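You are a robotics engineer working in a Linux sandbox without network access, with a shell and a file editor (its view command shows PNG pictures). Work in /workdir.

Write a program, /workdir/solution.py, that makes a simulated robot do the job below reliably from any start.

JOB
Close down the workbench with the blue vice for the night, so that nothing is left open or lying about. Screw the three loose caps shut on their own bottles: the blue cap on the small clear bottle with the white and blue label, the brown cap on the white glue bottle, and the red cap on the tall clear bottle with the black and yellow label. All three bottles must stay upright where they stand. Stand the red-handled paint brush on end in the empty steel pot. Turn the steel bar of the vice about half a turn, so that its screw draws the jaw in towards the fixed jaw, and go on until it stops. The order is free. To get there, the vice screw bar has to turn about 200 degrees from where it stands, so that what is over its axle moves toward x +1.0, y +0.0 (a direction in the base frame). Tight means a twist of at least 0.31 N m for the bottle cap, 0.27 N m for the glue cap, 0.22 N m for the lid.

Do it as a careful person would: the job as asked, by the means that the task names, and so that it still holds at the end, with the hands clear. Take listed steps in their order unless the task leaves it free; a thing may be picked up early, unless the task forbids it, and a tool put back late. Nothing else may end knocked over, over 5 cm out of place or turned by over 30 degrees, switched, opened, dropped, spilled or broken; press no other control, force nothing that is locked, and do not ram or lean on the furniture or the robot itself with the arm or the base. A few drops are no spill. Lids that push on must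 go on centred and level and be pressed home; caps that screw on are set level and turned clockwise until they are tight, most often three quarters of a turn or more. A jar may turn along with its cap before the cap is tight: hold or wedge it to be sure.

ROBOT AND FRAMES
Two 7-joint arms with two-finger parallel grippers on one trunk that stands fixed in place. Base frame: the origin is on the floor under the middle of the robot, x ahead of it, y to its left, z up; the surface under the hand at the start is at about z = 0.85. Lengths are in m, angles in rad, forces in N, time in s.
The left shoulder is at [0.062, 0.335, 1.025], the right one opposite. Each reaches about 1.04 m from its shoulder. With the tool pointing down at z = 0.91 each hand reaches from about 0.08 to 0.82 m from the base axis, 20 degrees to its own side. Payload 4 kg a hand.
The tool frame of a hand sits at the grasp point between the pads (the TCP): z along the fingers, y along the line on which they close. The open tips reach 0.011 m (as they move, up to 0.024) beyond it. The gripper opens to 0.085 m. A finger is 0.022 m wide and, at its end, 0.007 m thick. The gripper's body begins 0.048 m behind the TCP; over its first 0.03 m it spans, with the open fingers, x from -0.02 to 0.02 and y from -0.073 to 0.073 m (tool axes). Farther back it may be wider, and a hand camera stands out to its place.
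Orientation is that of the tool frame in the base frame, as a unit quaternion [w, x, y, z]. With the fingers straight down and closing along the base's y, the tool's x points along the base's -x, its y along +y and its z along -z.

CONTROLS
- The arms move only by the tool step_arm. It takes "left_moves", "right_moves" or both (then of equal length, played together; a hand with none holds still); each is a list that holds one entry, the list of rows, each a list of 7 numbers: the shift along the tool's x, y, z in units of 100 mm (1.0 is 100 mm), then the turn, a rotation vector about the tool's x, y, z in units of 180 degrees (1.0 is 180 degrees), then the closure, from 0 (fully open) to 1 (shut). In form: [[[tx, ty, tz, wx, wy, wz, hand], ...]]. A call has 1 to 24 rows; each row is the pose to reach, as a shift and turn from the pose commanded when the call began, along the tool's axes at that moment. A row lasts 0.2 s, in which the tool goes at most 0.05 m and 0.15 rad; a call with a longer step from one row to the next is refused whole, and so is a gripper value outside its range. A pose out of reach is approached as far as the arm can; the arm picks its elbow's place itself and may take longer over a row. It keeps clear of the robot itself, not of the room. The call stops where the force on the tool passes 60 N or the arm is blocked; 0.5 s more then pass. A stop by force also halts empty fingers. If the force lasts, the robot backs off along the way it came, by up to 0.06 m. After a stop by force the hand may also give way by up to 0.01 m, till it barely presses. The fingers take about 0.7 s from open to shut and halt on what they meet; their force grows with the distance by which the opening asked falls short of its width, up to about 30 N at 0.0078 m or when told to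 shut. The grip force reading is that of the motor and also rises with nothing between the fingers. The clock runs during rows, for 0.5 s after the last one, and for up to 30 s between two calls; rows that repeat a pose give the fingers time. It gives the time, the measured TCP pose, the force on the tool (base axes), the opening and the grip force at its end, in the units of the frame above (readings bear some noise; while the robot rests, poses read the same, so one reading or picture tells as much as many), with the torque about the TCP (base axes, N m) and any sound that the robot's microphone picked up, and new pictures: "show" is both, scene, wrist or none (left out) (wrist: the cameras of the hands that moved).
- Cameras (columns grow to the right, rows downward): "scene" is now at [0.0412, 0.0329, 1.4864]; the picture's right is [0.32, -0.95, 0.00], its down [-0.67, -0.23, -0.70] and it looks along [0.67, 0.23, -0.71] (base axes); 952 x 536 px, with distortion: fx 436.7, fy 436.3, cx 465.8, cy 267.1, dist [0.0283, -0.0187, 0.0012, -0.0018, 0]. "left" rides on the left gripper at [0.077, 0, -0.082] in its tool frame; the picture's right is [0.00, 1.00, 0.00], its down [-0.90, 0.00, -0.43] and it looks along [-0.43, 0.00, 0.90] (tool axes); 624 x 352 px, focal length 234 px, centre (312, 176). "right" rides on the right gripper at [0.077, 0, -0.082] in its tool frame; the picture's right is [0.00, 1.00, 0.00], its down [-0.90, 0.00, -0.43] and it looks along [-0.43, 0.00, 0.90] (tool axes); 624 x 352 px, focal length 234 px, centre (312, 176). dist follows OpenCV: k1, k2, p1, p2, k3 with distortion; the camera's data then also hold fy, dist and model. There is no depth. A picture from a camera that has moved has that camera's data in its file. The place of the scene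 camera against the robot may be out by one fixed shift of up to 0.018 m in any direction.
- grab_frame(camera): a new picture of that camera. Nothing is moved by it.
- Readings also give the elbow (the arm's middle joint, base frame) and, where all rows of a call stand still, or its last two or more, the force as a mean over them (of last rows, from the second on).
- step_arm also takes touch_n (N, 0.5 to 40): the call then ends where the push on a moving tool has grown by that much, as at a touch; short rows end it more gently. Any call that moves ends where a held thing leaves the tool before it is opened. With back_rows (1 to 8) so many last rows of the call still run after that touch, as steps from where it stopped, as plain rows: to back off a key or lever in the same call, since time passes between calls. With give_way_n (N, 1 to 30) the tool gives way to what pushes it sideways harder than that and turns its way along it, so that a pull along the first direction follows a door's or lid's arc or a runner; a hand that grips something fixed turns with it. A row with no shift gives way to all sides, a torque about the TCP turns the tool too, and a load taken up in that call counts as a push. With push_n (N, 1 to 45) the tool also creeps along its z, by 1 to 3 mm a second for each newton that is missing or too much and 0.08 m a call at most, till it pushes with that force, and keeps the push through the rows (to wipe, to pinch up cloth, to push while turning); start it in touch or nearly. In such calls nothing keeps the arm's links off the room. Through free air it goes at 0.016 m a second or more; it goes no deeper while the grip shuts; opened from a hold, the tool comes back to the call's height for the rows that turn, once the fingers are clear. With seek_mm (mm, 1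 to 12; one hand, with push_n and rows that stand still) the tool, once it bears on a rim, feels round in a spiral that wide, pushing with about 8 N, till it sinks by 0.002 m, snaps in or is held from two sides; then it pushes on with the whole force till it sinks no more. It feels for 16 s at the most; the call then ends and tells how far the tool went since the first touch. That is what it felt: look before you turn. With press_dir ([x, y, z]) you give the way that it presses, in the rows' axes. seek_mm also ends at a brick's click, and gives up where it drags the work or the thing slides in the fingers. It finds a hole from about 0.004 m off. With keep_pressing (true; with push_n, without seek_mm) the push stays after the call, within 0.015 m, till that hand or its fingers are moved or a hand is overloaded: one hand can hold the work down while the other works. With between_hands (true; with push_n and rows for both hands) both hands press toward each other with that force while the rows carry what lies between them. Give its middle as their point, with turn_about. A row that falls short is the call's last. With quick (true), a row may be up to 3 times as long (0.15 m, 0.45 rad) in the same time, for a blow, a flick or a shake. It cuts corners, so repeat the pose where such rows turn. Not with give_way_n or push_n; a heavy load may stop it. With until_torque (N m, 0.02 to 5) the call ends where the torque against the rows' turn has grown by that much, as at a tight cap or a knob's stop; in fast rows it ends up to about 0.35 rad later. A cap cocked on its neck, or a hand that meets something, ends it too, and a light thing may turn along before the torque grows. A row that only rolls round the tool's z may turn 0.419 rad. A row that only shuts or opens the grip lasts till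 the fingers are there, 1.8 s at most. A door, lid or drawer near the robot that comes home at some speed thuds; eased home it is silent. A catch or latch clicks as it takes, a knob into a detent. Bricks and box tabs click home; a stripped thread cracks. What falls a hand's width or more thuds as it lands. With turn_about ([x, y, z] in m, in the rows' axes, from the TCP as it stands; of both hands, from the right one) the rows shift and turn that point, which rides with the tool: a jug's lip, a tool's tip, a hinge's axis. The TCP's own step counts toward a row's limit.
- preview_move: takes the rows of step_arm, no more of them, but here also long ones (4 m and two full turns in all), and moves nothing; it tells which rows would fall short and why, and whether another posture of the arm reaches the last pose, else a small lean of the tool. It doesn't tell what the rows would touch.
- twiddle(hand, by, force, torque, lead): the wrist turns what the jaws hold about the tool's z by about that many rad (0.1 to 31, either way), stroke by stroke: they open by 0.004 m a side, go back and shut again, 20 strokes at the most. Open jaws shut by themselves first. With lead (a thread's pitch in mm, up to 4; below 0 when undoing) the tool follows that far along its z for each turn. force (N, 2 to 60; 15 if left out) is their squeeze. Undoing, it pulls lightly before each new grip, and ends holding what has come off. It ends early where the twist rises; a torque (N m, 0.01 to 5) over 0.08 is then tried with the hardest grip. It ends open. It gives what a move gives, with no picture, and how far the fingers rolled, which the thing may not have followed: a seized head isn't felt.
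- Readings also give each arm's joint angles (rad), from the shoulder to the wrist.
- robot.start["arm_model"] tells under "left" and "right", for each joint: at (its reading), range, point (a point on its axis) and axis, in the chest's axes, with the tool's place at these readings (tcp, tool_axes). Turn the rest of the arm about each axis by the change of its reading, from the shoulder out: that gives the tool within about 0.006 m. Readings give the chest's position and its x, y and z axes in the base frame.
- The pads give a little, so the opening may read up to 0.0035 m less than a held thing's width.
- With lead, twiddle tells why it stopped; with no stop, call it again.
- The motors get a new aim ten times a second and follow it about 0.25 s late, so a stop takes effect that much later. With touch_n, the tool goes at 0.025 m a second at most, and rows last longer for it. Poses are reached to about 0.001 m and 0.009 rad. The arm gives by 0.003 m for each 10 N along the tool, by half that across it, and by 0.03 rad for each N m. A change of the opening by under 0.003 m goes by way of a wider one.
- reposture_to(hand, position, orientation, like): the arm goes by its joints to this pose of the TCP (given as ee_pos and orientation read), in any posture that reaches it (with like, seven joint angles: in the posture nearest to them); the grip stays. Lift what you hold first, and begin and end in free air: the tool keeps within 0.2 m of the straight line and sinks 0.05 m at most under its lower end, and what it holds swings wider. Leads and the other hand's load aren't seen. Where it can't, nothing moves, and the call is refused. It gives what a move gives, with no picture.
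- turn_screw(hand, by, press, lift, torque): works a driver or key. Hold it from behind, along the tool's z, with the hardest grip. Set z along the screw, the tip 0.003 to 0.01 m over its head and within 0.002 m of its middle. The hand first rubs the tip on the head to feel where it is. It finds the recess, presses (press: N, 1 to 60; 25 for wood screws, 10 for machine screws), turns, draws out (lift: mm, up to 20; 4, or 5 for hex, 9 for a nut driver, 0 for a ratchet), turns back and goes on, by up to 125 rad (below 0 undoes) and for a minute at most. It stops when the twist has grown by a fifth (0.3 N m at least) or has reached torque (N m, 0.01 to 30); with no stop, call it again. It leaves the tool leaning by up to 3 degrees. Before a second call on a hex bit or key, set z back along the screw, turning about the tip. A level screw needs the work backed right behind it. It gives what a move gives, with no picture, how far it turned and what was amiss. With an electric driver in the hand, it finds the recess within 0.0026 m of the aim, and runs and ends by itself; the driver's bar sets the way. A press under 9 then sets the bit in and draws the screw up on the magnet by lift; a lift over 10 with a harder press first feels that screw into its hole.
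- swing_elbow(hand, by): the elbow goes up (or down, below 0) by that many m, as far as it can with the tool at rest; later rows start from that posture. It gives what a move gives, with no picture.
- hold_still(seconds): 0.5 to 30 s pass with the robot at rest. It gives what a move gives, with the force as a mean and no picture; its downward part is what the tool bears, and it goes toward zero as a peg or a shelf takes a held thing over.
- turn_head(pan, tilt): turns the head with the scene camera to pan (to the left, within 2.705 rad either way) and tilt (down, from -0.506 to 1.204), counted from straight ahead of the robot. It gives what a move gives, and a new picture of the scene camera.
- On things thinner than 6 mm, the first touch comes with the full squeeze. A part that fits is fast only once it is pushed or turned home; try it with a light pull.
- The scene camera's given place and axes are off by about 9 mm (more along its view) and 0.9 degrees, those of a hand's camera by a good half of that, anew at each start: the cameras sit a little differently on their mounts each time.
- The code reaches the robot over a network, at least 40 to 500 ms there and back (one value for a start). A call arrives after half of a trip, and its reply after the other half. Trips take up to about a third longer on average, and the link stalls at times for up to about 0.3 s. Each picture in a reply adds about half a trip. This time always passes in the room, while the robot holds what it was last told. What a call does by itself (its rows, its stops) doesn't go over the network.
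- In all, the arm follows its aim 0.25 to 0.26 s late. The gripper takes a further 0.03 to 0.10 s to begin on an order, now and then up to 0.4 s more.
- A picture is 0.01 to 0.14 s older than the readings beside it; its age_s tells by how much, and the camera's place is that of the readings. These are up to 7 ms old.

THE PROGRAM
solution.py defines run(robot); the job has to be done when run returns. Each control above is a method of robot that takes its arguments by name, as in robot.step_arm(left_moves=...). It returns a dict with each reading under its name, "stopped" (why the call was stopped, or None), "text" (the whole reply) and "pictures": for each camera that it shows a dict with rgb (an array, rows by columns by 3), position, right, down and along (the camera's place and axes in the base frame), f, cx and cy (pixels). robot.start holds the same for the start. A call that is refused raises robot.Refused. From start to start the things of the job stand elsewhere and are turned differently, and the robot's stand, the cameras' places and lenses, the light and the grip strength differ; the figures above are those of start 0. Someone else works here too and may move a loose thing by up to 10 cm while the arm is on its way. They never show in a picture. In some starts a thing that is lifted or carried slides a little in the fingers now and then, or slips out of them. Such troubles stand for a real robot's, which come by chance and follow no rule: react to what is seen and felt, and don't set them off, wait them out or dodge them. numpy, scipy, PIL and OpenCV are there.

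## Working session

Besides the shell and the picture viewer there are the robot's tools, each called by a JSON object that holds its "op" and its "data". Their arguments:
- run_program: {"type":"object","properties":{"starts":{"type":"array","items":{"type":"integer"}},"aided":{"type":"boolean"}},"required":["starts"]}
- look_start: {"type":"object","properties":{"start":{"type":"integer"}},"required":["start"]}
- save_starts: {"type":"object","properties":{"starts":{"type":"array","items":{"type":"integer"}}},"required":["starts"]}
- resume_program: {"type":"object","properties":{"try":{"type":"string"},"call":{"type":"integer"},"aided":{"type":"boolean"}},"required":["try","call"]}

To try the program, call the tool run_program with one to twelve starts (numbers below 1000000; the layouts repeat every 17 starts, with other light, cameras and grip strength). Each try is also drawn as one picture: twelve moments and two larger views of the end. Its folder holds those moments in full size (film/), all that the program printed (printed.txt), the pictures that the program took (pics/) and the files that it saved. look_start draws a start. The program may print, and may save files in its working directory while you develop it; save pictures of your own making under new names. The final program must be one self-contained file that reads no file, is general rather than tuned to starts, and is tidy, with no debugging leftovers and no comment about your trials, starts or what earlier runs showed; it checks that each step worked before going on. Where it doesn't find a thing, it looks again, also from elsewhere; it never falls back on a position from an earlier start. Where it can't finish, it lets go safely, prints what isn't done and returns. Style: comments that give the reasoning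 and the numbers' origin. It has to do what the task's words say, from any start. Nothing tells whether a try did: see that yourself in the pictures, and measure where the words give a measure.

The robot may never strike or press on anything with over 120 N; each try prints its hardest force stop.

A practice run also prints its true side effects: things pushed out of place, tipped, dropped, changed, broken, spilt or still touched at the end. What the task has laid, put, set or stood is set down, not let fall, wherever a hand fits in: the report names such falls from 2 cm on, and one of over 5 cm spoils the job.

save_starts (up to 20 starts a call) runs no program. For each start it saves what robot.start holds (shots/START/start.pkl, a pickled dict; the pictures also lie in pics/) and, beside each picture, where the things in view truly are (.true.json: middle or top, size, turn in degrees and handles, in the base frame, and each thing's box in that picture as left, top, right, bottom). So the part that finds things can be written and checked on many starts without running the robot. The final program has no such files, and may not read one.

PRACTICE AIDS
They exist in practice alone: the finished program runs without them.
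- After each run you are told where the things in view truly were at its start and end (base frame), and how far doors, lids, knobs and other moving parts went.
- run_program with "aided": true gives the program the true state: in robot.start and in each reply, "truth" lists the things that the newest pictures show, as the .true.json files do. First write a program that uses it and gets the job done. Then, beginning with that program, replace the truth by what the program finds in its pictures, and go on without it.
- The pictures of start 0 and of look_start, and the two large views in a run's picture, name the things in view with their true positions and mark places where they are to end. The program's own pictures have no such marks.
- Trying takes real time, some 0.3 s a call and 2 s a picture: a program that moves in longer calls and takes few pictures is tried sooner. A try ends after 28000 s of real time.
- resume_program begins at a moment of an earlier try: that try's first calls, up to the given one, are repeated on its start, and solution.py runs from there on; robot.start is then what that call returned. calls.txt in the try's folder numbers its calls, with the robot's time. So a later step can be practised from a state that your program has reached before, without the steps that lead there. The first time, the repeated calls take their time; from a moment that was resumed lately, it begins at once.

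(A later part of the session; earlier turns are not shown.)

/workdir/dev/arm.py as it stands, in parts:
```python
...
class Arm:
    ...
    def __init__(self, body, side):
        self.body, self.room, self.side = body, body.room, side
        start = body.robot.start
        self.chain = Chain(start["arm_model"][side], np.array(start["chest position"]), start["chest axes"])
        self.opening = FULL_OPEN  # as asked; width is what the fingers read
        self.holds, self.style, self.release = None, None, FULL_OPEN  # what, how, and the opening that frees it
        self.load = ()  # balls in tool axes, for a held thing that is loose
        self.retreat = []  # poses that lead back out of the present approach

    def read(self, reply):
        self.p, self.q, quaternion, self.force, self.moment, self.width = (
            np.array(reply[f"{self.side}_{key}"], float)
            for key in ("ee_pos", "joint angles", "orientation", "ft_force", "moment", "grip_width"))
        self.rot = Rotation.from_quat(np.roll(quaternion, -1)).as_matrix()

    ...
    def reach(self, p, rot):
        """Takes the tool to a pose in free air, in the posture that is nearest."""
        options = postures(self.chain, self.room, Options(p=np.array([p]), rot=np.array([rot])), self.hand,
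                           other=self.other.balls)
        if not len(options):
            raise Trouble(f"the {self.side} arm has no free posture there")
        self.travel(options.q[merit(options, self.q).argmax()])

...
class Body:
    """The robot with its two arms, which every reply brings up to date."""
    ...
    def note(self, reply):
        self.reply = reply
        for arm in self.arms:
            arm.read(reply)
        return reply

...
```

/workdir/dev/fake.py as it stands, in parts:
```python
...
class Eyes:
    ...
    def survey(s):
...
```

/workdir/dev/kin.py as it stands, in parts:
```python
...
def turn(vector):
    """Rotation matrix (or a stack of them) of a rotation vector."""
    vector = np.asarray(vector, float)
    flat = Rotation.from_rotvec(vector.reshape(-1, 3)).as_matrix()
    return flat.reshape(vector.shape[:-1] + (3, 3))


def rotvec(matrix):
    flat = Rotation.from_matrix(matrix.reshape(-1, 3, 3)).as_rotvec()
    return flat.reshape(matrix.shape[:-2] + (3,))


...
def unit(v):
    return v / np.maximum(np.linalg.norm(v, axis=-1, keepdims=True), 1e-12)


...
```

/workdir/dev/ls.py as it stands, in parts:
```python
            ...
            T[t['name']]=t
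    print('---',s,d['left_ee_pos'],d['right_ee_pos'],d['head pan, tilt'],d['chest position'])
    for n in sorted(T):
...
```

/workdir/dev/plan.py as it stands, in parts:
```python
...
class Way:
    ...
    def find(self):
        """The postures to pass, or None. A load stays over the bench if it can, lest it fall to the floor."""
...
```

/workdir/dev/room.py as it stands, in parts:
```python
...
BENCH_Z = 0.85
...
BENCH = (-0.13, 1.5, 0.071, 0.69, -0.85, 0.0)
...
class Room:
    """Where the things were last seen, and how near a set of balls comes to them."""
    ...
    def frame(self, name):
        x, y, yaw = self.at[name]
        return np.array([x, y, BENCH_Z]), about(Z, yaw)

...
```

View /workdir/dev/v.jpg

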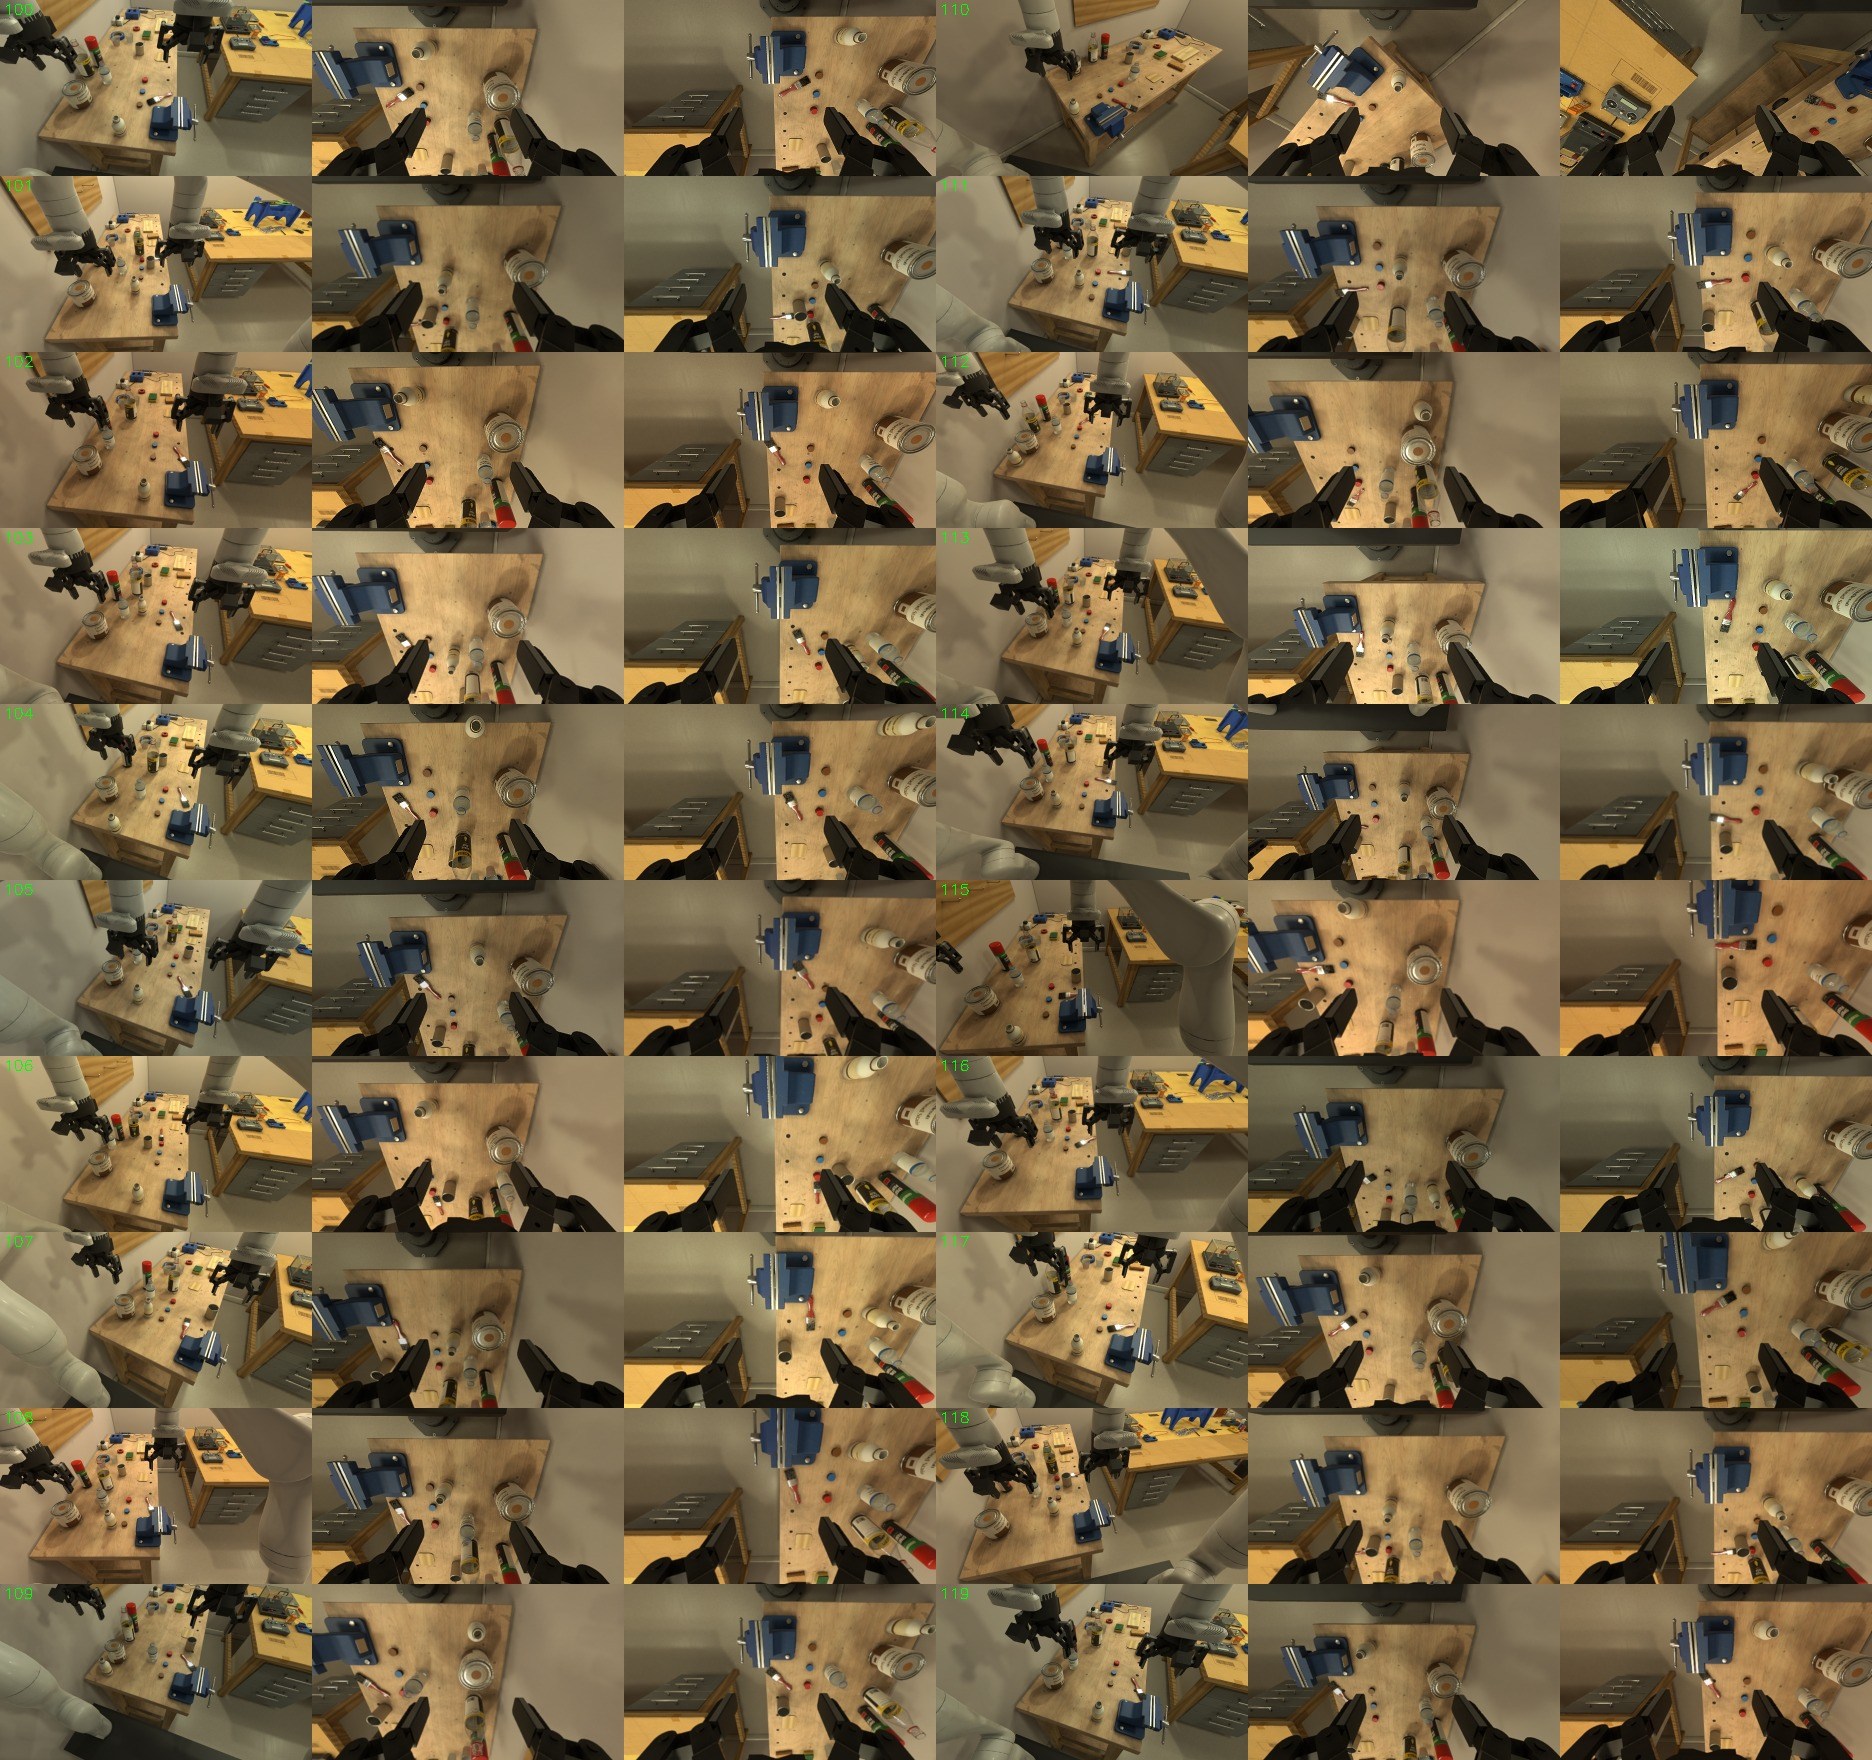

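```bash
cd /workdir/dev
cat > cam.py <<'E'
from itertools import combinations
import cv2
from scipy.optimize import least_squares
from arm import *

# ------------------------------------------------------------------ pictures and cameras


def sample(image, pixels):
    """Bilinear lookup at any array of pixels; zero outside the picture."""
    flat = pixels.reshape(-1, 2).astype(np.float32)
    padded = np.concatenate([flat, np.zeros((-len(flat) % 1024, 2), np.float32)]).reshape(-1, 1024, 2)
    out = cv2.remap(image, padded, None, cv2.INTER_LINEAR)
    return out.reshape((-1,) + image.shape[2:])[:len(flat)].reshape(pixels.shape[:-1] + image.shape[2:])


def blur(image, sigma):
    return cv2.GaussianBlur(image, (0, 0), sigma)


def bench_grid(room, step):
    """Points on the part of the bench that the arms can reach."""
    origin, axes = room.frame("vice")
    u, v = np.meshgrid(np.arange(BENCH[0], 0.76, step), np.arange(BENCH[2], BENCH[3], step), indexing="ij")
    return origin + np.stack([u, v], -1) @ axes[:, :2].T


class Camera:
    """What is learnt about a camera: how it really sits on its mount, and how it shows the bench's colour."""

    def __init__(self):
        self.mount = np.zeros(6)  # shift and turn in its own axes
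        self.wood = None


class View:
    """One picture, and where the arms were when it was taken."""

    def __init__(self, camera, picture, balls):
        self.camera, self.balls = camera, balls
        self.rgb = np.ascontiguousarray(picture["rgb"])
        self.given = np.array(picture["position"], float)
        axes = np.column_stack([picture["right"], picture["down"], picture["along"]])
        self.given_axes = Rotation.from_matrix(axes).as_matrix()
        self.focal = np.array([picture["f"], picture.get("fy", picture["f"])], np.float32)
        # The centre is given from the picture's corner; array indices count from a pixel's middle.
        self.centre = np.array([picture["cx"], picture["cy"]], np.float32) - 0.5
        self.dist = np.array(picture.get("dist", np.zeros(5)), np.float32)

    def place(self, mount=None):
        mount = self.camera.mount if mount is None else mount
        return self.given + self.given_axes @ mount[:3], self.given_axes @ turn(mount[3:])

    def project(self, points):
        """Pixels of base-frame points; those behind or far beside the view land outside."""
        origin, axes = self.place()
        x, y, z = np.moveaxis((points - origin).astype(np.float32) @ axes.astype(np.float32), -1, 0)
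        x, y = x / np.maximum(z, 1e-3), y / np.maximum(z, 1e-3)
        r2 = np.minimum(x * x + y * y, 9)
        if self.dist.any():
            k1, k2, p1, p2, k3 = self.dist
            gain = 1 + np.where(r2 < 2, r2 * (k1 + r2 * (k2 + r2 * k3)), 0) + 2 * p1 * y + 2 * p2 * x
            x, y = x * gain + p2 * r2, y * gain + p1 * r2
        return np.where((z > 0.005)[..., None], np.stack([x, y], -1) * self.focal + self.centre, -999)

    def slopes(self, pixels):
        """Ray directions of pixels in the camera's own axes."""
        xy = (np.asarray(pixels, float) - self.centre) / self.focal
        if self.dist.any():
            xy = cv2.undistortPoints(xy.reshape(-1, 1, 2), np.eye(3), self.dist).reshape(xy.shape)
        return np.concatenate([xy, np.ones_like(xy[..., :1])], -1)

    def on_bench(self, slopes, mount=None):
        origin, axes = self.place(mount)
        rays = slopes @ axes.T
        return origin + rays * ((BENCH_Z - origin[2]) / np.minimum(rays[..., 2:], -1e-3))


GRAIN_STEP, PATCH = 0.0015, 18  # the bench is compared in patches of 55 mm, about a hand camera's pixel fine


def grain(view, grid):
    """The wood's pattern as this view shows it on the grid, and where it does show it."""
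    pixels = view.project(grid)
    light = np.log(view.rgb.astype(np.float32) + 8)
    tint = sample(blur(np.diff(light), 1.5), pixels)
    origin = view.place()[0]
    sharp = ((grid - origin) ** 2).sum(-1) / (origin[2] - BENCH_Z) / view.focal[0] < 0.004
    shown = (sample(np.ones_like(light[..., 0]), pixels) > 0.99) & sharp
    pattern = sample(light.mean(-1), pixels)
    shown &= pattern > 3.8
    if not shown.any():
        return pattern, shown.astype(np.float32)
    shown &= np.abs(tint - np.median(tint[shown], 0)).max(-1) < 0.13
    shown = cv2.erode(cv2.morphologyEx(shown.astype(np.float32), cv2.MORPH_CLOSE, np.ones((3, 3))), np.ones((5, 5)))
    fine, coarse = (blur(pattern * shown, sigma) / np.maximum(blur(shown, sigma), 1e-3) for sigma in (1, 4))
    return (fine - coarse) * shown, shown


def pair_patches(first, second, search):
    """Grid cells that show the same wood in two views, to a fraction of a cell."""
    both, edge = cv2.blur(first[1] * second[1], (2 * PATCH + 1,) * 2), PATCH + search
    pairs = []
    for row, col in product(*(range(edge, size - edge - 1, 28) for size in both.shape)):
        if both[row, col] < 0.8:
            continue
        fit = cv2.matchTemplate(second[0][row - edge:row + edge + 1, col - edge:col + edge + 1],
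                                first[0][row - PATCH:row + PATCH + 1, col - PATCH:col + PATCH + 1], cv2.TM_CCOEFF_NORMED)
        peak = np.array(np.unravel_index(fit.argmax(), fit.shape))
        if fit.max() < 0.55 or peak.min() == 0 or peak.max() == 2 * search:
            continue
        near = fit[peak[0] - 1:peak[0] + 2, peak[1] - 1:peak[1] + 2]
        twist = (near[2, 2] + near[0, 0] - near[0, 2] - near[2, 0]) / 4
        bend = np.array([[np.diff(near[:, 1], 2)[0], twist], [twist, np.diff(near[1], 2)[0]]])
        if np.linalg.eigvalsh(bend)[1] < -0.01:  # straight grain fixes one direction only
            slope = np.array([near[2, 1] - near[0, 1], near[1, 2] - near[1, 0]]) / 2
            pairs.append([(row, col), (row, col) + peak - search - np.linalg.solve(bend, slope)])
    return np.reshape(pairs, (-1, 2, 2))


def calibrate(views, room):
    """Finds each camera's mount error: with the right ones, all views put the wood's grain in the same place.

    Gives the number of matched patches and their typical miss in metres.
    """
    grid = bench_grid(room, GRAIN_STEP)
    cell = np.array([grid[1, 0], grid[0, 1]]) - grid[0, 0]
    cameras = list(dict.fromkeys(view.camera for view in views))
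    for search, loss in ((22, "soft_l1"), (6, "cauchy"), (3, "cauchy")):  # 22 cells are twice the worst error
        patterns, matches = {view: grain(view, grid) for view in views}, []
        for pair in combinations(views, 2):
            points = grid[0, 0] + pair_patches(*(patterns[view] for view in pair), search) @ cell
            if len(points):
                matches.append([(view, view.slopes(view.project(points[:, k]))) for k, view in enumerate(pair)])

        def misses(x):
            mounts = dict(zip(cameras, x.reshape(-1, 6)))
            apart = [np.subtract(*(view.on_bench(slopes, mounts[view.camera]) for view, slopes in match))[:, :2].ravel()
                     for match in matches]
            # The errors are known to be of the order of 10 mm and 0.02 rad.
            return np.concatenate([1000 * part for part in apart] + [(x.reshape(-1, 6) / np.repeat([0.02, 0.04], 3)).ravel()])

        fit = least_squares(misses, np.concatenate([camera.mount for camera in cameras]), loss=loss, f_scale=0.5, x_scale=0.01)
        for camera, mount in zip(cameras, fit.x.reshape(-1, 6)):
            camera.mount = mount
    return len(fit.fun) // 2, np.median(np.abs(fit.fun)) / 1000
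E
cat > data.py <<'E'
import sys,pickle,glob,os,time
sys.path.insert(0,'/workdir/dev')
from cam import *
np.set_printoptions(precision=4,suppress=True,linewidth=170)
TNAMES={'alcohol bottle':'small bottle','round glue bottle':'glue bottle','sugar soap bottle':'tall bottle','brush pot':'pot','glue cap':'brown cap','bottle cap':'blue cap','lid':'red cap','wood stain tin':'tin','spray can':'spray can','paint brush':'brush','vice screw bar':'vice'}
def tr(things):
    out={}
    for t in things or []:
        n=TNAMES.get(t['name'])
        if n is None or (n=='red cap' and t['size'][0]>.05): continue
        out[n]=t
    return out
def place(n,t):
    if n=='vice': return np.array([*t['centre'][:2],np.arctan2(t['axis'][0],-t['axis'][1])])
    return np.array([*t['centre'][:2],np.radians(t['yaw'])]) if n=='brush' else np.array(t['centre'][:2])
_start=pickle.load(open('/workdir/shots/0/start.pkl','rb'))
class FakeRobot:
    def __init__(s,start): s.start=start
class Run:
    def __init__(s,name,cal=True):
        s.name=name; s.dir='/workdir/runs/'+name
        s.recs=[pickle.load(open(f,'rb')) for f in sorted(glob.glob(s.dir+'/v*.pkl'))]
        s.room=Room(); s.body=Body(FakeRobot(_start),s.room); s.cams={c:Camera() for c in('left','right','scene')}
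        s.views=[]; T={}
        for k,r in enumerate(s.recs):
            s.body.note(r['reply']); now=tr(r['truth']); T={**T,**now}
            for c,p in r['pictures'].items():
                v=View(s.cams[c],p,np.vstack([a.balls for a in s.body.arms])); v.k,v.tag,v.cam,v.T,v.now,v.rec=k,r['tag'],c,T,now,r
                s.views.append(v)
        s.survey=[v for v in s.views if v.tag=='survey' or (v.tag=='start' and v.cam!='scene')]
        s.T=s.survey[-1].T
        for v in s.survey: v.T=s.T
        s.truth={n:place(n,t) for n,t in s.T.items()}
        s.room.at['vice']=s.truth['vice']
        f=s.dir+'/mounts.pkl'
        if cal and os.path.exists(f):
            for c,m in pickle.load(open(f,'rb')).items(): s.cams[c].mount=m
    def calibrate(s):
        t=time.time(); r=calibrate(s.survey,s.room); print(s.name,r,f'{time.time()-t:.0f}s')
        for c,cam in s.cams.items(): print('   ',c,cam.mount*1000)
        pickle.dump({c:cam.mount for c,cam in s.cams.items()},open(s.dir+'/mounts.pkl','wb'))
    def view(s,k,cam=None): return next(v for v in s.views if v.k==k and cam in(None,v.cam))
    def at(s,v):
        s.body.note(v.rec['reply']); return next((a for a in s.body.arms if a.side==v.cam),None)
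RUNS=['008_start0','011_start1','011_start4','011_start8','011_start15','011_start16']
def show(ims,cols,name='v.jpg'):
    H=max(i.shape[0] for i in ims); W=max(i.shape[1] for i in ims)
    ims=[np.pad(i,((0,H-i.shape[0]+2),(0,W-i.shape[1]+2),(0,0))) for i in ims]; ims+=[0*ims[0]]*(-len(ims)%cols)
    cv2.imwrite('/workdir/dev/'+name,np.vstack([np.hstack(ims[i:i+cols]) for i in range(0,len(ims),cols)])[...,::-1],[1,92])
if __name__=='__main__':
    for n in sys.argv[1:] or RUNS+['007_start0','009_start0']: Run(n,False).calibrate()
E
OMP_NUM_THREADS=1 python3 data.py
```

```text
008_start0 (2438, np.float64(0.0003310740413062785)) 5s
    left [  2.812   -2.9847  18.283   -2.9252   5.5116 -10.9808]
    right [ -0.3527  -3.9398  -6.4185 -10.0106  -1.6986  -2.0448]
    scene [-3.3047 -7.34   21.5934  5.4349 -6.2377  9.3054]
011_start1 (1889, np.float64(0.00037784599070907893)) 5s
    left [ 5.034  -1.0575 -3.1631 -1.1939 -3.8527 -7.5836]
    right [-2.0631  0.376   8.0134  1.1583 -0.4884 -4.806 ]
    scene [ -1.4747  -1.8606 -14.9903 -14.1283  10.1226  -0.4606]
011_start4 (2159, np.float64(0.0003506741413324757)) 4s
    left [-0.1073  1.1463 -8.4433  0.5412  9.6192 -4.338 ]
    right [ 3.7654  1.77    5.5464  0.8703  2.2813 -5.5164]
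    scene [-1.6926 -6.6581  8.0966  8.2383 -0.9791  0.4912]
011_start8 (1899, np.float64(0.00032502613502261024)) 6s
    left [ 1.1935 -7.9941  6.5553 -4.7261  3.3916  8.8215]
    right [ 0.3502 -3.4754 -1.5345  8.4955 -3.0589  0.9772]
    scene [  0.6806   6.0768 -13.652    3.5485   5.2252 -19.7718]
011_start15 (2080, np.float64(0.00026211953229923757)) 4s
    left [-3.0547 -3.4601 -2.3603  7.2419 10.7799 -6.7745]
    right [ -0.0157  -3.5078   2.7335 -10.0374  -4.1899   4.012 ]
    scene [-18.7804   8.1386  11.6283  -6.2823 -12.8349   4.2145]
011_start16 (2080, np.float64(0.0004008364150203392)) 4s
    left [-1.5665 -0.2648  0.6765  2.267   9.1974  3.1109]
    right [ 3.4489 -1.5402 -7.1566 -0.2262  7.2851  3.6757]
    scene [-1.2939  2.2753 -2.1558  1.0208 -7.5924  0.4071]
007_start0 (2423, np.float64(0.0003306716761030948)) 4s
    left [  3.1041  -3.3728  17.8549  -3.5449   5.0392 -10.5615]
    right [ -0.4271  -4.2272  -6.4357 -10.4952  -1.7533  -2.1111]
    scene [-3.4602 -7.4122 21.2915  5.3388 -6.0888  9.6192]Traceback (most recent call last):
  File "/workdir/dev/data.py", line 51, in <module>
    for n in sys.argv[1:] or RUNS+['007_start0','009_start0']: Run(n,False).calibrate()
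                                                               ~~~^^^^^^^^^
  File "/workdir/dev/data.py", line 31, in __init__
    s.T=s.survey[-1].T
        ~~~~~~~~^^^^
IndexError: list index out of range
```

```bash
cd /workdir/dev; cat > t_c3.py <<'E'
from data import *
def at_tcp(m,dist):
    # where a point on the camera's ray to the TCP appears to be, under mount m (camera axes)
    p=unit(np.array([0,0.034,0.107]))*dist
    return m[:3]+turn(m[3:])@p-p
for n in RUNS:
    R=Run(n); m0={c:cam.mount.copy() for c,cam in R.cams.items()}
    close=[v for v in R.views if v.tag.startswith(('pin','capped')) and ('cap' in v.tag or 'brush' in v.tag)]
    t=time.time(); print(n,len(close),calibrate(R.survey+close,R.room),time.time()-t)
    pickle.dump({c:cam.mount for c,cam in R.cams.items()},open(R.dir+'/gold.pkl','wb'))
    for c in('left','right'):
        m=R.cams[c].mount
        print('  ',c,sum(v.cam==c for v in close),m*1000,'diff@.11',(at_tcp(m,.11)-at_tcp(m0[c],.11))*1000,'@.2',(at_tcp(m,.2)-at_tcp(m0[c],.2))*1000)
E
OMP_NUM_THREADS=1 python3 t_c3.py
```

```text
008_start0 22 (7984, np.float64(0.0003846869014982185)) 17.014385223388672
   left 12 [  2.8666  -2.0503  18.2414  -1.3145   5.4727 -10.9941] diff@.11 [0.0502 0.7657 0.0124] @.2 [0.0466 0.6276 0.0567]
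   right 10 [ -0.2823  -3.9138  -6.3241 -10.0412  -1.7847  -1.9478] diff@.11 [0.0581 0.0292 0.0933] @.2 [0.048  0.0318 0.0924]
011_start1 11 (4427, np.float64(0.00043316413301912327)) 11.247430801391602
   left 11 [ 3.7813 -0.2771 -3.6074  0.098  -3.1335 -9.3542] diff@.11 [-1.1189  0.6445 -0.4009] @.2 [-1.0095  0.5333 -0.3654]
   right 0 [-2.286   1.1222  7.2081  3.0673 -0.5779 -4.6236] diff@.11 [-0.2388  0.546  -0.7421] @.2 [-0.2519  0.3822 -0.6904]
011_start4 22 (6955, np.float64(0.0004266146748936467)) 18.609651565551758
   left 19 [ 0.3481  2.5018 -8.229   1.3161  8.8241 -4.9461] diff@.11 [0.3922 1.2741 0.2408] @.2 [0.3405 1.2074 0.2625]
   right 3 [ 4.3312  0.32    6.1716 -2.207   0.3739 -7.6642] diff@.11 [ 0.4384 -1.1274  0.5229] @.2 [ 0.3342 -0.8635  0.4392]
011_start8 11 (4669, np.float64(0.00036130843116172207)) 11.196476936340332
   left 3 [ 1.6232 -9.7886  6.164  -7.4853  3.024   9.8613] diff@.11 [ 0.3547 -1.5061 -0.4849] @.2 [ 0.2934 -1.2702 -0.5615]
   right 8 [-0.0023 -4.3611 -1.8194  6.8728 -1.9126  1.2132] diff@.11 [-0.24   -0.7151 -0.3373] @.2 [-0.1479 -0.5756 -0.3802]
011_start15 11 (5151, np.float64(0.00044236533839121794)) 10.229747295379639
   left 9 [-3.1084 -3.7042 -2.1638  5.6655 11.5204 -8.2554] diff@.11 [ 0.0732 -0.08    0.1439] @.2 [0.177  0.0542 0.1008]
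   right 2 [ 0.2428 -2.2806  3.7185 -8.4571 -4.9874  3.4743] diff@.11 [0.1933 1.062  1.0388] @.2 [0.14   0.9269 1.0828]
011_start16 13 (4289, np.float64(0.00039414823062368376)) 10.47057032585144
   left 11 [-1.5753  0.1944  0.3242  3.2418  9.1586  3.6647] diff@.11 [-0.0309  0.3571 -0.3201] @.2 [-0.049   0.2736 -0.2936]
   right 2 [ 4.0356 -1.4516 -7.2874  0.0496  6.4989  4.081 ] diff@.11 [ 0.4909  0.0596 -0.121 ] @.2 [ 0.4125  0.0359 -0.113 ]
```

```bash
cd /workdir/dev; cat > t_c4.py <<'E'
from data import *
def matches_of(R,views,search=3):
    grid=bench_grid(R.room,GRAIN_STEP); cell=np.array([grid[1,0],grid[0,1]])-grid[0,0]
    pat={v:grain(v,grid) for v in views}; M=[]
    for pair in combinations(views,2):
        pts=grid[0,0]+pair_patches(*(pat[v] for v in pair),search)@cell
        if len(pts): M.append([(v,v.slopes(v.project(pts[:,k]))) for k,v in enumerate(pair)])
    return M
for n in RUNS[1:4]:
    R=Run(n)
    for c,m in pickle.load(open(R.dir+'/gold.pkl','rb')).items(): R.cams[c].mount=m
    close=[v for v in R.views if v.tag.startswith(('pin','capped')) and ('cap' in v.tag or 'brush' in v.tag)]
    V=R.survey+close; M=matches_of(R,V); names=list(R.cams)
    def ground(v,s,x,extra):
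        k=names.index(v.cam); m=x[6*k:6*k+6]; e=np.zeros(7); e[extra]=x[18:18+len(extra)]
        s=s.copy(); s[:,:2]*=(1+e[1+k]+e[4+k]*(s[:,:2]**2).sum(-1,keepdims=True))
        o,A=v.place(m); r=s@A.T
        return o+r*((.85+e[0]-o[2])/r[:,2:])
    for extra in ([],[0],[1,2,3],[4,5,6],[0,1,2,3,4,5,6]):
        f=lambda x:np.concatenate([1000*(ground(*a,x,extra)-ground(*b,x,extra))[:,:2].ravel() for a,b in M])
        s=least_squares(f,np.concatenate([R.cams[c].mount for c in names]+[np.zeros(len(extra))]),loss='cauchy',f_scale=.5,x_scale=.01)
        print(n,extra,np.median(abs(s.fun)).round(3),s.x[18:],'z',s.x[[2,8,14]]*1000)
E
OMP_NUM_THREADS=1 python3 t_c4.py
```

```text
011_start1 [] 0.433 [] z [ -3.6075   7.2046 -15.0837]
011_start1 [0] 0.406 [-0.001] z [ -2.656    8.045  -14.4518]
011_start1 [1, 2, 3] 0.438 [ 0.0006  0.0136 -0.0015] z [ -3.4624  13.5753 -16.2663]
011_start1 [4, 5, 6] 0.434 [0.0006 0.0011 0.0005] z [ -3.4902   7.5141 -15.0182]
011_start1 [0, 1, 2, 3, 4, 5, 6] 0.399 [-0.0011  0.0022  0.0151 -0.0004  0.0005  0.0035 -0.001 ] z [ -1.8126  16.0317 -15.212 ]
011_start4 [] 0.427 [] z [-8.2279  6.1759  8.396 ]
011_start4 [0] 0.418 [-0.0011] z [-7.351   6.861   8.9054]
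011_start4 [1, 2, 3] 0.416 [-0.0009  0.0036 -0.0007] z [-8.479   7.8079  8.0062]
011_start4 [4, 5, 6] 0.425 [-0.0002 -0.0009  0.0012] z [-8.2598  5.9841  8.5431]
011_start4 [0, 1, 2, 3, 4, 5, 6] 0.402 [-0.0011 -0.0004  0.0046 -0.0007  0.0006 -0.0006 -0.0005] z [-7.3572  8.719   8.3942]
011_start8 [] 0.362 [] z [  6.1646  -1.8175 -13.7702]
011_start8 [0] 0.365 [0.0003] z [  5.9112  -2.0053 -13.8644]
011_start8 [1, 2, 3] 0.359 [-0.0014 -0.0004  0.0007] z [  5.6588  -1.9055 -13.026 ]
011_start8 [4, 5, 6] 0.351 [-0.0016 -0.0014  0.0062] z [  5.9136  -2.0489 -13.027 ]
011_start8 [0, 1, 2, 3, 4, 5, 6] 0.349 [ 0.0004 -0.0021 -0.0004  0.003  -0.0019 -0.0011  0.0069] z [  4.6745  -2.3949 -10.3673]
```

```bash
cd /workdir/dev; cat > t_c5.py <<'E'
from data import *
exec(open('t_c4.py').read().split('for n in RUNS')[0])
for n in RUNS[1:3]:
    R=Run(n)
    for c,m in pickle.load(open(R.dir+'/gold.pkl','rb')).items(): R.cams[c].mount=m
    close=[v for v in R.views if v.tag.startswith(('pin','capped')) and ('cap' in v.tag or 'brush' in v.tag)][:10]
    V=R.survey+close; M=matches_of(R,V)
    def f(x):
        X=dict(zip(V,x.reshape(-1,6)))
        return np.concatenate([1000*(a.on_bench(s,a.camera.mount+X[a])-b.on_bench(t,b.camera.mount+X[b]))[:,:2].ravel() for (a,s),(b,t) in M]+[(x.reshape(-1,6)/np.repeat([.0005,.002],3)).ravel()*.3])
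    print(np.median(abs(f(np.zeros(6*len(V)))[:-6*len(V)])))
    s=least_squares(f,np.zeros(6*len(V)),loss='cauchy',f_scale=.5,x_scale=.01,max_nfev=8)
    print(n,np.median(abs(s.fun[:-6*len(V)])))
    for v,x in zip(V,s.x.reshape(-1,6)): print('  ',v.k,v.tag,v.cam,(x*1000).round(2),sum(len(a[1]) for a,b in M if v in(a[0],b[0])))
v=R.views[12]; print(v.rec['pictures'][v.cam]['position'],v.rec['reply']['left_ee_pos'],v.rec['reply']['left_orientation'])
# given camera pose in tool axes
for v in R.views[3:30]:
    a=R.at(v)
    if a: print(v.k,v.cam,((v.given-a.p)@a.rot*1000).round(2),(rotvec(a.rot.T@v.given_axes)*1000).round(1))
E
OMP_NUM_THREADS=1 python3 t_c5.py
```

```text
0.44156088334196264
011_start1 0.1316537274356419
   0 start right [ 1.26  0.02  0.91 -0.87  0.23 -1.29] 444
   0 start left [-0.24 -0.09  0.07  0.04 -0.23 -0.2 ] 502
   1 survey left [-0.04  0.23 -0.58 -0.1  -0.18  0.74] 654
   2 survey right [-0.63 -0.07  0.87 -1.19 -0.01  0.15] 543
   3 survey right [-0.42 -0.34  0.93 -0.33 -0.48 -0.36] 426
   4 survey right [-0.04 -1.14  0.94 -0.42 -0.2  -1.19] 757
   5 survey right [ 0. -0. -0. -0. -0. -0.] 0
   6 survey left [ 0.23  0.06 -0.19 -0.32 -0.08  0.22] 722
   7 survey left [ 0.41 -0.62 -0.62  0.2   0.5   0.77] 446
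   8 survey left [ 0.29 -0.45 -0.28 -0.06  0.23  0.66] 547
   9 survey scene [-0.09 -0.06 -0.46 -0.23  0.34  0.44] 578
   11 pin brown cap left [ 0.28 -0.46  0.33  0.06  0.18  0.04] 168
   12 pin brown cap left [ 0.15  0.02  0.    0.02  0.04 -0.  ] 88
   17 capped glue bottle left [-0.37 -0.47 -0.36 -0.61  0.93 -0.06] 689
   19 pin blue cap left [-0.09  0.59  0.12 -0.1   0.3  -0.08] 264
   20 pin blue cap left [-0.28  0.59  0.27 -0.21  0.26 -0.1 ] 166
   25 capped small bottle left [ 0.13  0.3  -0.36 -0.32  0.2   0.02] 375
   27 pin red cap left [-0.19 -0.19 -0.04 -0.24  0.27  0.36] 367
   28 pin red cap left [ 0.18  0.08 -0.2  -0.09  0.03  0.27] 282
   33 capped tall bottle left [-0.01 -0.25 -0.67  0.11 -0.12 -0.51] 246
   35 pin brush left [ 0.21  0.42  0.05 -0.28  0.07 -0.03] 266
0.47943213633790116
011_start4 0.12074559428879028
   0 start right [-0.19  0.15 -0.43  2.51  2.77  1.98] 601
   0 start left [-0.65 -0.36  0.49 -1.31  0.48 -0.51] 383
   1 survey left [-0.59  0.42  0.26  0.01  0.99 -0.36] 631
   2 survey right [-1.11  1.99 -0.05  1.44  1.54  1.65] 574
   3 survey right [-0.96  1.88  0.15  1.    0.57  2.65] 497
   4 survey right [-1.67  0.37 -0.03  1.52  1.33  2.3 ] 778
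   5 survey right [-0. -0. -0.  0.  0. -0.] 0
   6 survey left [-0.67 -0.57  0.44 -1.74  1.26 -0.32] 723
   7 survey left [-0.4  -0.23  0.47 -1.45  1.01 -0.39] 358
   8 survey left [-0.6  -0.79  0.37 -1.33  1.32 -0.4 ] 519
   9 survey scene [-1.07  1.4   0.23  1.15  0.98  0.12] 787
   11 pin brown cap left [-1.17  0.22  0.65 -1.83  2.12 -0.42] 247
   12 pin brown cap left [-1.3   0.34  0.85 -1.01  3.59 -0.09] 135
   17 capped glue bottle left [ 0.09  0.13  0.2  -1.89 -0.25 -0.75] 119
   19 pin blue cap left [-0.7  -0.11 -0.07 -0.73  1.74  0.82] 377
   20 pin blue cap left [-0.75 -0.27 -0.23 -1.07  2.42  0.28] 180
   25 capped small bottle left [-0.65  0.08  0.04  1.    2.64 -0.21] 47
   27 pin red cap left [-0.24  0.07 -0.09 -1.29  0.18  0.07] 291
   28 pin red cap left [-0.42 -0.48 -0.26 -1.88  1.49  0.28] 177
   33 capped tall bottle left [-0.27  0.06  0.66 -0.71  1.15 -0.6 ] 350
   35 pin brush left [-0.12  0.08 -0.05 -2.04  1.25 -0.53] 186
[0.0454 0.0208 1.4877] [0.3872, 0.279, 1.3941] [0.026, 0.93, -0.069, 0.361]
1 left [ 75.19   0.11 -81.92] [-347.1 -348.2 1542.9]
2 right [ 76.86   0.88 -81.48] [-347.6 -348.1 1544.6]
3 right [ 76.66   0.39 -82.  ] [-349.2 -346.2 1542.7]
4 right [ 76.11   0.16 -81.99] [-351.2 -349.4 1543.4]
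5 right [ 76.72   0.55 -81.34] [-350.4 -346.6 1542.9]
6 left [ 75.24  -0.13 -81.44] [-348.  -346.9 1542.9]
7 left [ 75.57  -0.04 -81.83] [-348.9 -347.4 1542.4]
8 left [ 75.99   0.65 -81.68] [-349.3 -349.1 1544.1]
11 left [ 77.44  -1.3  -81.11] [-349.2 -348.4 1542.8]
12 left [ 77.63  -1.39 -81.28] [-349.3 -348.4 1544. ]
13 left [ 76.96  -1.   -81.14] [-348.2 -347.6 1544. ]
14 right [ 77.48  -0.13 -82.15] [-346.2 -350.8 1542.3]
15 left [ 76.94  -1.1  -81.13] [-348.3 -347.3 1544.1]
16 left [ 76.94  -1.1  -81.13] [-348.3 -347.3 1544.1]
17 left [ 76.42  -0.91 -80.95] [-347.4 -349.1 1544.1]
19 left [ 77.48   1.36 -80.93] [-347.8 -349.5 1544.5]
20 left [ 77.33   1.11 -80.77] [-348.8 -350.5 1543.1]
21 left [ 76.86   1.34 -81.23] [-346.6 -349.6 1543.9]
22 right [ 76.87  -0.19 -82.23] [-351.7 -347.  1542.2]
23 left [ 76.83   1.34 -81.33] [-346.8 -349.1 1544.4]
24 left [ 76.83   1.34 -81.33] [-346.8 -349.1 1544.4]
25 left [ 77.43   0.95 -81.06] [-347.3 -350.  1543.6]
27 left [ 75.84  -0.75 -81.42] [-350.9 -347.6 1543.4]
```

```bash
cd /workdir/dev; cat > t_c6.py <<'E'
from data import *
for n in RUNS[1:4]:
    R=Run(n)
    for side in('left','right'):
        rows=[]
        for v in R.views:
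            a=R.at(v)
            if a and a.side==side: rows.append((v.k,v.given-a.p,a.rot,v.given_axes,a.p))
        A=np.vstack([np.hstack([r[2],np.eye(3)]) for r in rows]); b=np.concatenate([r[1] for r in rows])
        x=np.linalg.lstsq(A,b,rcond=None)[0]; print(n,side,x*1000,'rms',np.std(A@x-b)*1000)
        if n==RUNS[1]:
            for r in rows[:30]: print('    ',r[0],r[4],((r[1]-r[2]@[.077,0,-.082])*1000).round(2))
E
OMP_NUM_THREADS=1 python3 t_c6.py
```

```text
011_start1 left [ 76.9331  -0.0055 -81.5597  -0.3649   1.38    -0.7709] rms 0.17063072075770835
     0 [0.3156 0.2046 1.204 ] [-0.3  1.8 -1.3]
     1 [0.3872 0.279  1.3939] [-0.15  1.05 -1.07]
     6 [0.4499 0.2495 1.2196] [-0.2   1.72 -1.2 ]
     7 [0.7503 0.2502 1.2202] [-0.03  1.58 -1.43]
     8 [0.55   0.1    1.2205] [-0.22  0.99 -1.13]
     11 [0.5747 0.1269 0.9598] [-0.68  1.64 -1.06]
     12 [0.5843 0.1227 0.9058] [-0.06  1.32 -1.55]
     13 [0.6363 0.2488 1.0932] [-0.38  1.22 -1.41]
     15 [0.6358 0.2483 1.0935] [-0.18  1.42 -1.21]
     16 [0.6358 0.2483 1.0935] [-0.18  1.42 -1.21]
     17 [0.6515 0.2545 1.0912] [-0.19  1.21 -1.29]
     19 [0.6825 0.1202 0.9602] [-0.22  1.38 -1.24]
     20 [0.6835 0.12   0.9067] [-0.26  1.3  -1.14]
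     21 [0.6044 0.335  1.114 ] [-0.14  1.22 -1.56]
     23 [0.6049 0.3341 1.1137] [-0.42  1.22 -1.08]
     24 [0.6049 0.3341 1.1137] [-0.42  1.22 -1.08]
     25 [0.6053 0.3359 1.1128] [-0.52  1.47 -1.5 ]
     27 [0.7342 0.0823 0.9415] [-0.4   1.27 -1.05]
     28 [0.7536 0.1033 0.8987] [-0.01  1.57 -1.15]
     29 [0.7888 0.2808 1.1903] [-0.32  1.41 -1.02]
     31 [0.7886 0.2807 1.1901] [-0.12  1.61 -1.02]
     32 [0.7886 0.2807 1.1901] [-0.12  1.61 -1.02]
     33 [0.77   0.3271 1.1858] [-0.12  1.31 -1.06]
     35 [0.6796 0.0535 0.9781] [-0.58  1.15 -1.39]
     36 [0.68   0.0528 0.9093] [-0.58  1.25 -1.19]
     37 [0.6797 0.0548 0.978 ] [-0.52  1.79 -0.74]
     38 [0.9469 0.2689 1.0963] [-0.06  1.59 -0.82]
     39 [0.9469 0.2689 1.0963] [-0.06  1.59 -0.72]
     40 [0.894  0.2215 1.0127] [-0.29  1.75 -0.62]
011_start1 right [ 76.8609   0.0797 -81.5613  -0.8814  -0.2176  -0.2498] rms 0.11672625896376009
     0 [ 0.3677 -0.0783  1.2313] [-0.9 -0.3 -0.8]
     2 [ 0.4499 -0.0998  1.2201] [-1.   -0.32 -0.7 ]
     3 [0.7502 0.0002 1.2199] [-0.57 -0.24 -0.54]
     4 [0.5502 0.0997 1.2197] [-0.79 -0.07 -0.63]
     5 [ 0.3762 -0.4269  1.3945] [-0.67 -0.39 -0.57]
     14 [0.6691 0.16   0.9356] [-0.67  0.26 -0.32]
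     22 [0.5343 0.2927 0.9319] [-0.53 -0.05 -0.71]
     30 [0.7815 0.2468 0.9968] [-0.58  0.21 -0.2 ]
     43 [ 0.3023 -0.1612  1.0326] [-0.98  0.03 -0.5 ]
     45 [ 0.3689 -0.1621  1.0488] [-0.89  0.38 -0.62]
     47 [ 0.3684 -0.1601  1.0456] [-1.08  0.13 -0.5 ]
011_start4 left [ 76.8723   0.0461 -81.5425  -1.1597   0.2169  -0.6258] rms 0.1905925706511457
011_start4 right [ 77.0211  -0.057  -81.5383  -0.2289  -0.7315  -0.2336] rms 0.19352082580066793
011_start8 left [ 76.9185  -0.0397 -81.649    1.1323  -1.3163  -0.8522] rms 0.24344883205952844
011_start8 right [ 76.978    0.0236 -81.5495   0.8131   0.7105  -0.2812] rms 0.23945792139458363
```

```bash
cd /workdir/dev; cat > t_c7.py <<'E'
from data import *
exec(open('t_c4.py').read().split('for n in RUNS')[0])
for n in RUNS[1:5]:
    R=Run(n)
    for c,m in pickle.load(open(R.dir+'/gold.pkl','rb')).items(): R.cams[c].mount=m
    close=[v for v in R.views if v.tag.startswith(('pin','capped')) and ('cap' in v.tag or 'brush' in v.tag)]
    V=R.survey+close; M=matches_of(R,V); names=list(R.cams)
    bias={}
    for side in('left','right'):
        bias[side]=np.mean([v.given-R.at(v).p-R.at(v).rot@[.077,0,-.0816] for v in R.views if v.cam==side],0)
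    print(n,{k:b*1000 for k,b in bias.items()})
    for mode in('none','tcp','shift','shift+rot'):
        def ground(v,s,x):
            k=names.index(v.cam); m=x[6*k:6*k+6]; o,A=v.place(m)
            if k<2:
                e=x[18+6*k:24+6*k]
                if mode=='tcp': o=o-bias[v.cam]
                if 'shift' in mode: o=o+e[:3]
                if 'rot' in mode: c=np.array([.6,.1,1.]); o=c+turn(e[3:])@(o-c); A=turn(e[3:])@A
            r=s@A.T
            return o+r*((.85-o[2])/r[:,2:])
        f=lambda x:np.concatenate([1000*(ground(*a,x)-ground(*b,x))[:,:2].ravel() for a,b in M]+[x[18:]*300])
        s=least_squares(f,np.concatenate([R.cams[c].mount for c in names]+[np.zeros(12)]),loss='cauchy',f_scale=.5,x_scale=.01)
        print('  ',mode,np.median(abs(s.fun)).round(3),(s.x[18:]*1000).round(2),'mounts',(s.x[[0,1,2,6,7,8]]*1000).round(1))
E
OMP_NUM_THREADS=1 python3 t_c7.py
```

```text
011_start1 {'left': array([-0.3862,  1.3773, -0.8291]), 'right': array([-0.8999, -0.1972, -0.2995])}
   none 0.432 [0. 0. 0. 0. 0. 0. 0. 0. 0. 0. 0. 0.] mounts [ 3.8 -0.3 -3.6 -2.3  1.1  7.2]
   tcp 0.256 [0. 0. 0. 0. 0. 0. 0. 0. 0. 0. 0. 0.] mounts [ 3.7 -0.7 -2.7 -2.3 -0.3  8.7]
   shift 0.236 [-0.13 -0.78  0.57 -0.    0.    0.    0.13  0.78  0.23  0.    0.    0.  ] mounts [ 3.7 -0.6 -3.  -2.  -0.3  8.6]
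   shift+rot 0.239 [-0.2  -0.76  0.62 -0.36  0.35 -0.41  0.2   0.76  0.21 -0.22  0.86  0.58] mounts [ 3.7 -0.6 -3.  -2.  -0.3  8.5]
011_start4 {'left': array([-1.1924,  0.1902, -0.7048]), 'right': array([-0.1992, -0.7216, -0.2771])}
   none 0.426 [0. 0. 0. 0. 0. 0. 0. 0. 0. 0. 0. 0.] mounts [ 0.3  2.5 -8.2  4.3  0.3  6.2]
   tcp 0.222 [0. 0. 0. 0. 0. 0. 0. 0. 0. 0. 0. 0.] mounts [ 0.1  2.2 -7.6  3.7  1.1  6.2]
   shift 0.214 [ 0.57 -0.5   0.7   0.    0.    0.   -0.57  0.5   0.43  0.    0.    0.  ] mounts [ 0.1  2.2 -7.6  3.6  1.1  6.4]
   shift+rot 0.205 [ 0.54 -0.39  0.74 -0.31  0.52  0.17 -0.54  0.39  0.31  0.97  0.41 -0.28] mounts [ 0.1  2.2 -7.6  3.5  0.9  6.3]
011_start8 {'left': array([ 1.0927, -1.3015, -0.8422]), 'right': array([ 0.8217,  0.6934, -0.3289])}
   none 0.362 [0. 0. 0. 0. 0. 0. 0. 0. 0. 0. 0. 0.] mounts [ 1.6 -9.8  6.2  0.  -4.4 -1.8]
   tcp 0.214 [0. 0. 0. 0. 0. 0. 0. 0. 0. 0. 0. 0.] mounts [ 2.1 -9.1  7.  -1.2 -4.6 -1.6]
   shift 0.198 [-0.08  0.92  0.75  0.   -0.    0.    0.08 -0.92 -0.17  0.    0.    0.  ] mounts [ 2.1 -9.1  7.  -1.1 -4.4 -2. ]
   shift+rot 0.192 [-0.21  0.94  0.69  0.1  -0.26 -0.02  0.21 -0.94 -0.07  0.15  1.45 -0.06] mounts [ 2.  -9.1  6.9 -1.1 -4.4 -2. ]
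011_start15 {'left': array([-1.3482, -0.5495, -0.8569]), 'right': array([ 0.5136, -0.8326, -0.0814])}
   none 0.443 [0. 0. 0. 0. 0. 0. 0. 0. 0. 0. 0. 0.] mounts [-3.1 -3.7 -2.2  0.2 -2.3  3.7]
   tcp 0.311 [0. 0. 0. 0. 0. 0. 0. 0. 0. 0. 0. 0.] mounts [-3.1 -3.9 -1.2  0.4 -2.   3.1]
   shift 0.241 [ 0.67 -0.05  1.49  0.    0.    0.   -0.67  0.05  0.57  0.    0.    0.  ] mounts [-3.  -4.  -0.6  0.5 -2.6  3.4]
   shift+rot 0.201 [ 0.71 -0.15  1.86 -1.4  -1.9   0.46 -0.71  0.15  0.91 -2.37 -1.76 -0.44] mounts [-3.  -4.  -0.5  0.7 -3.   3.5]
```

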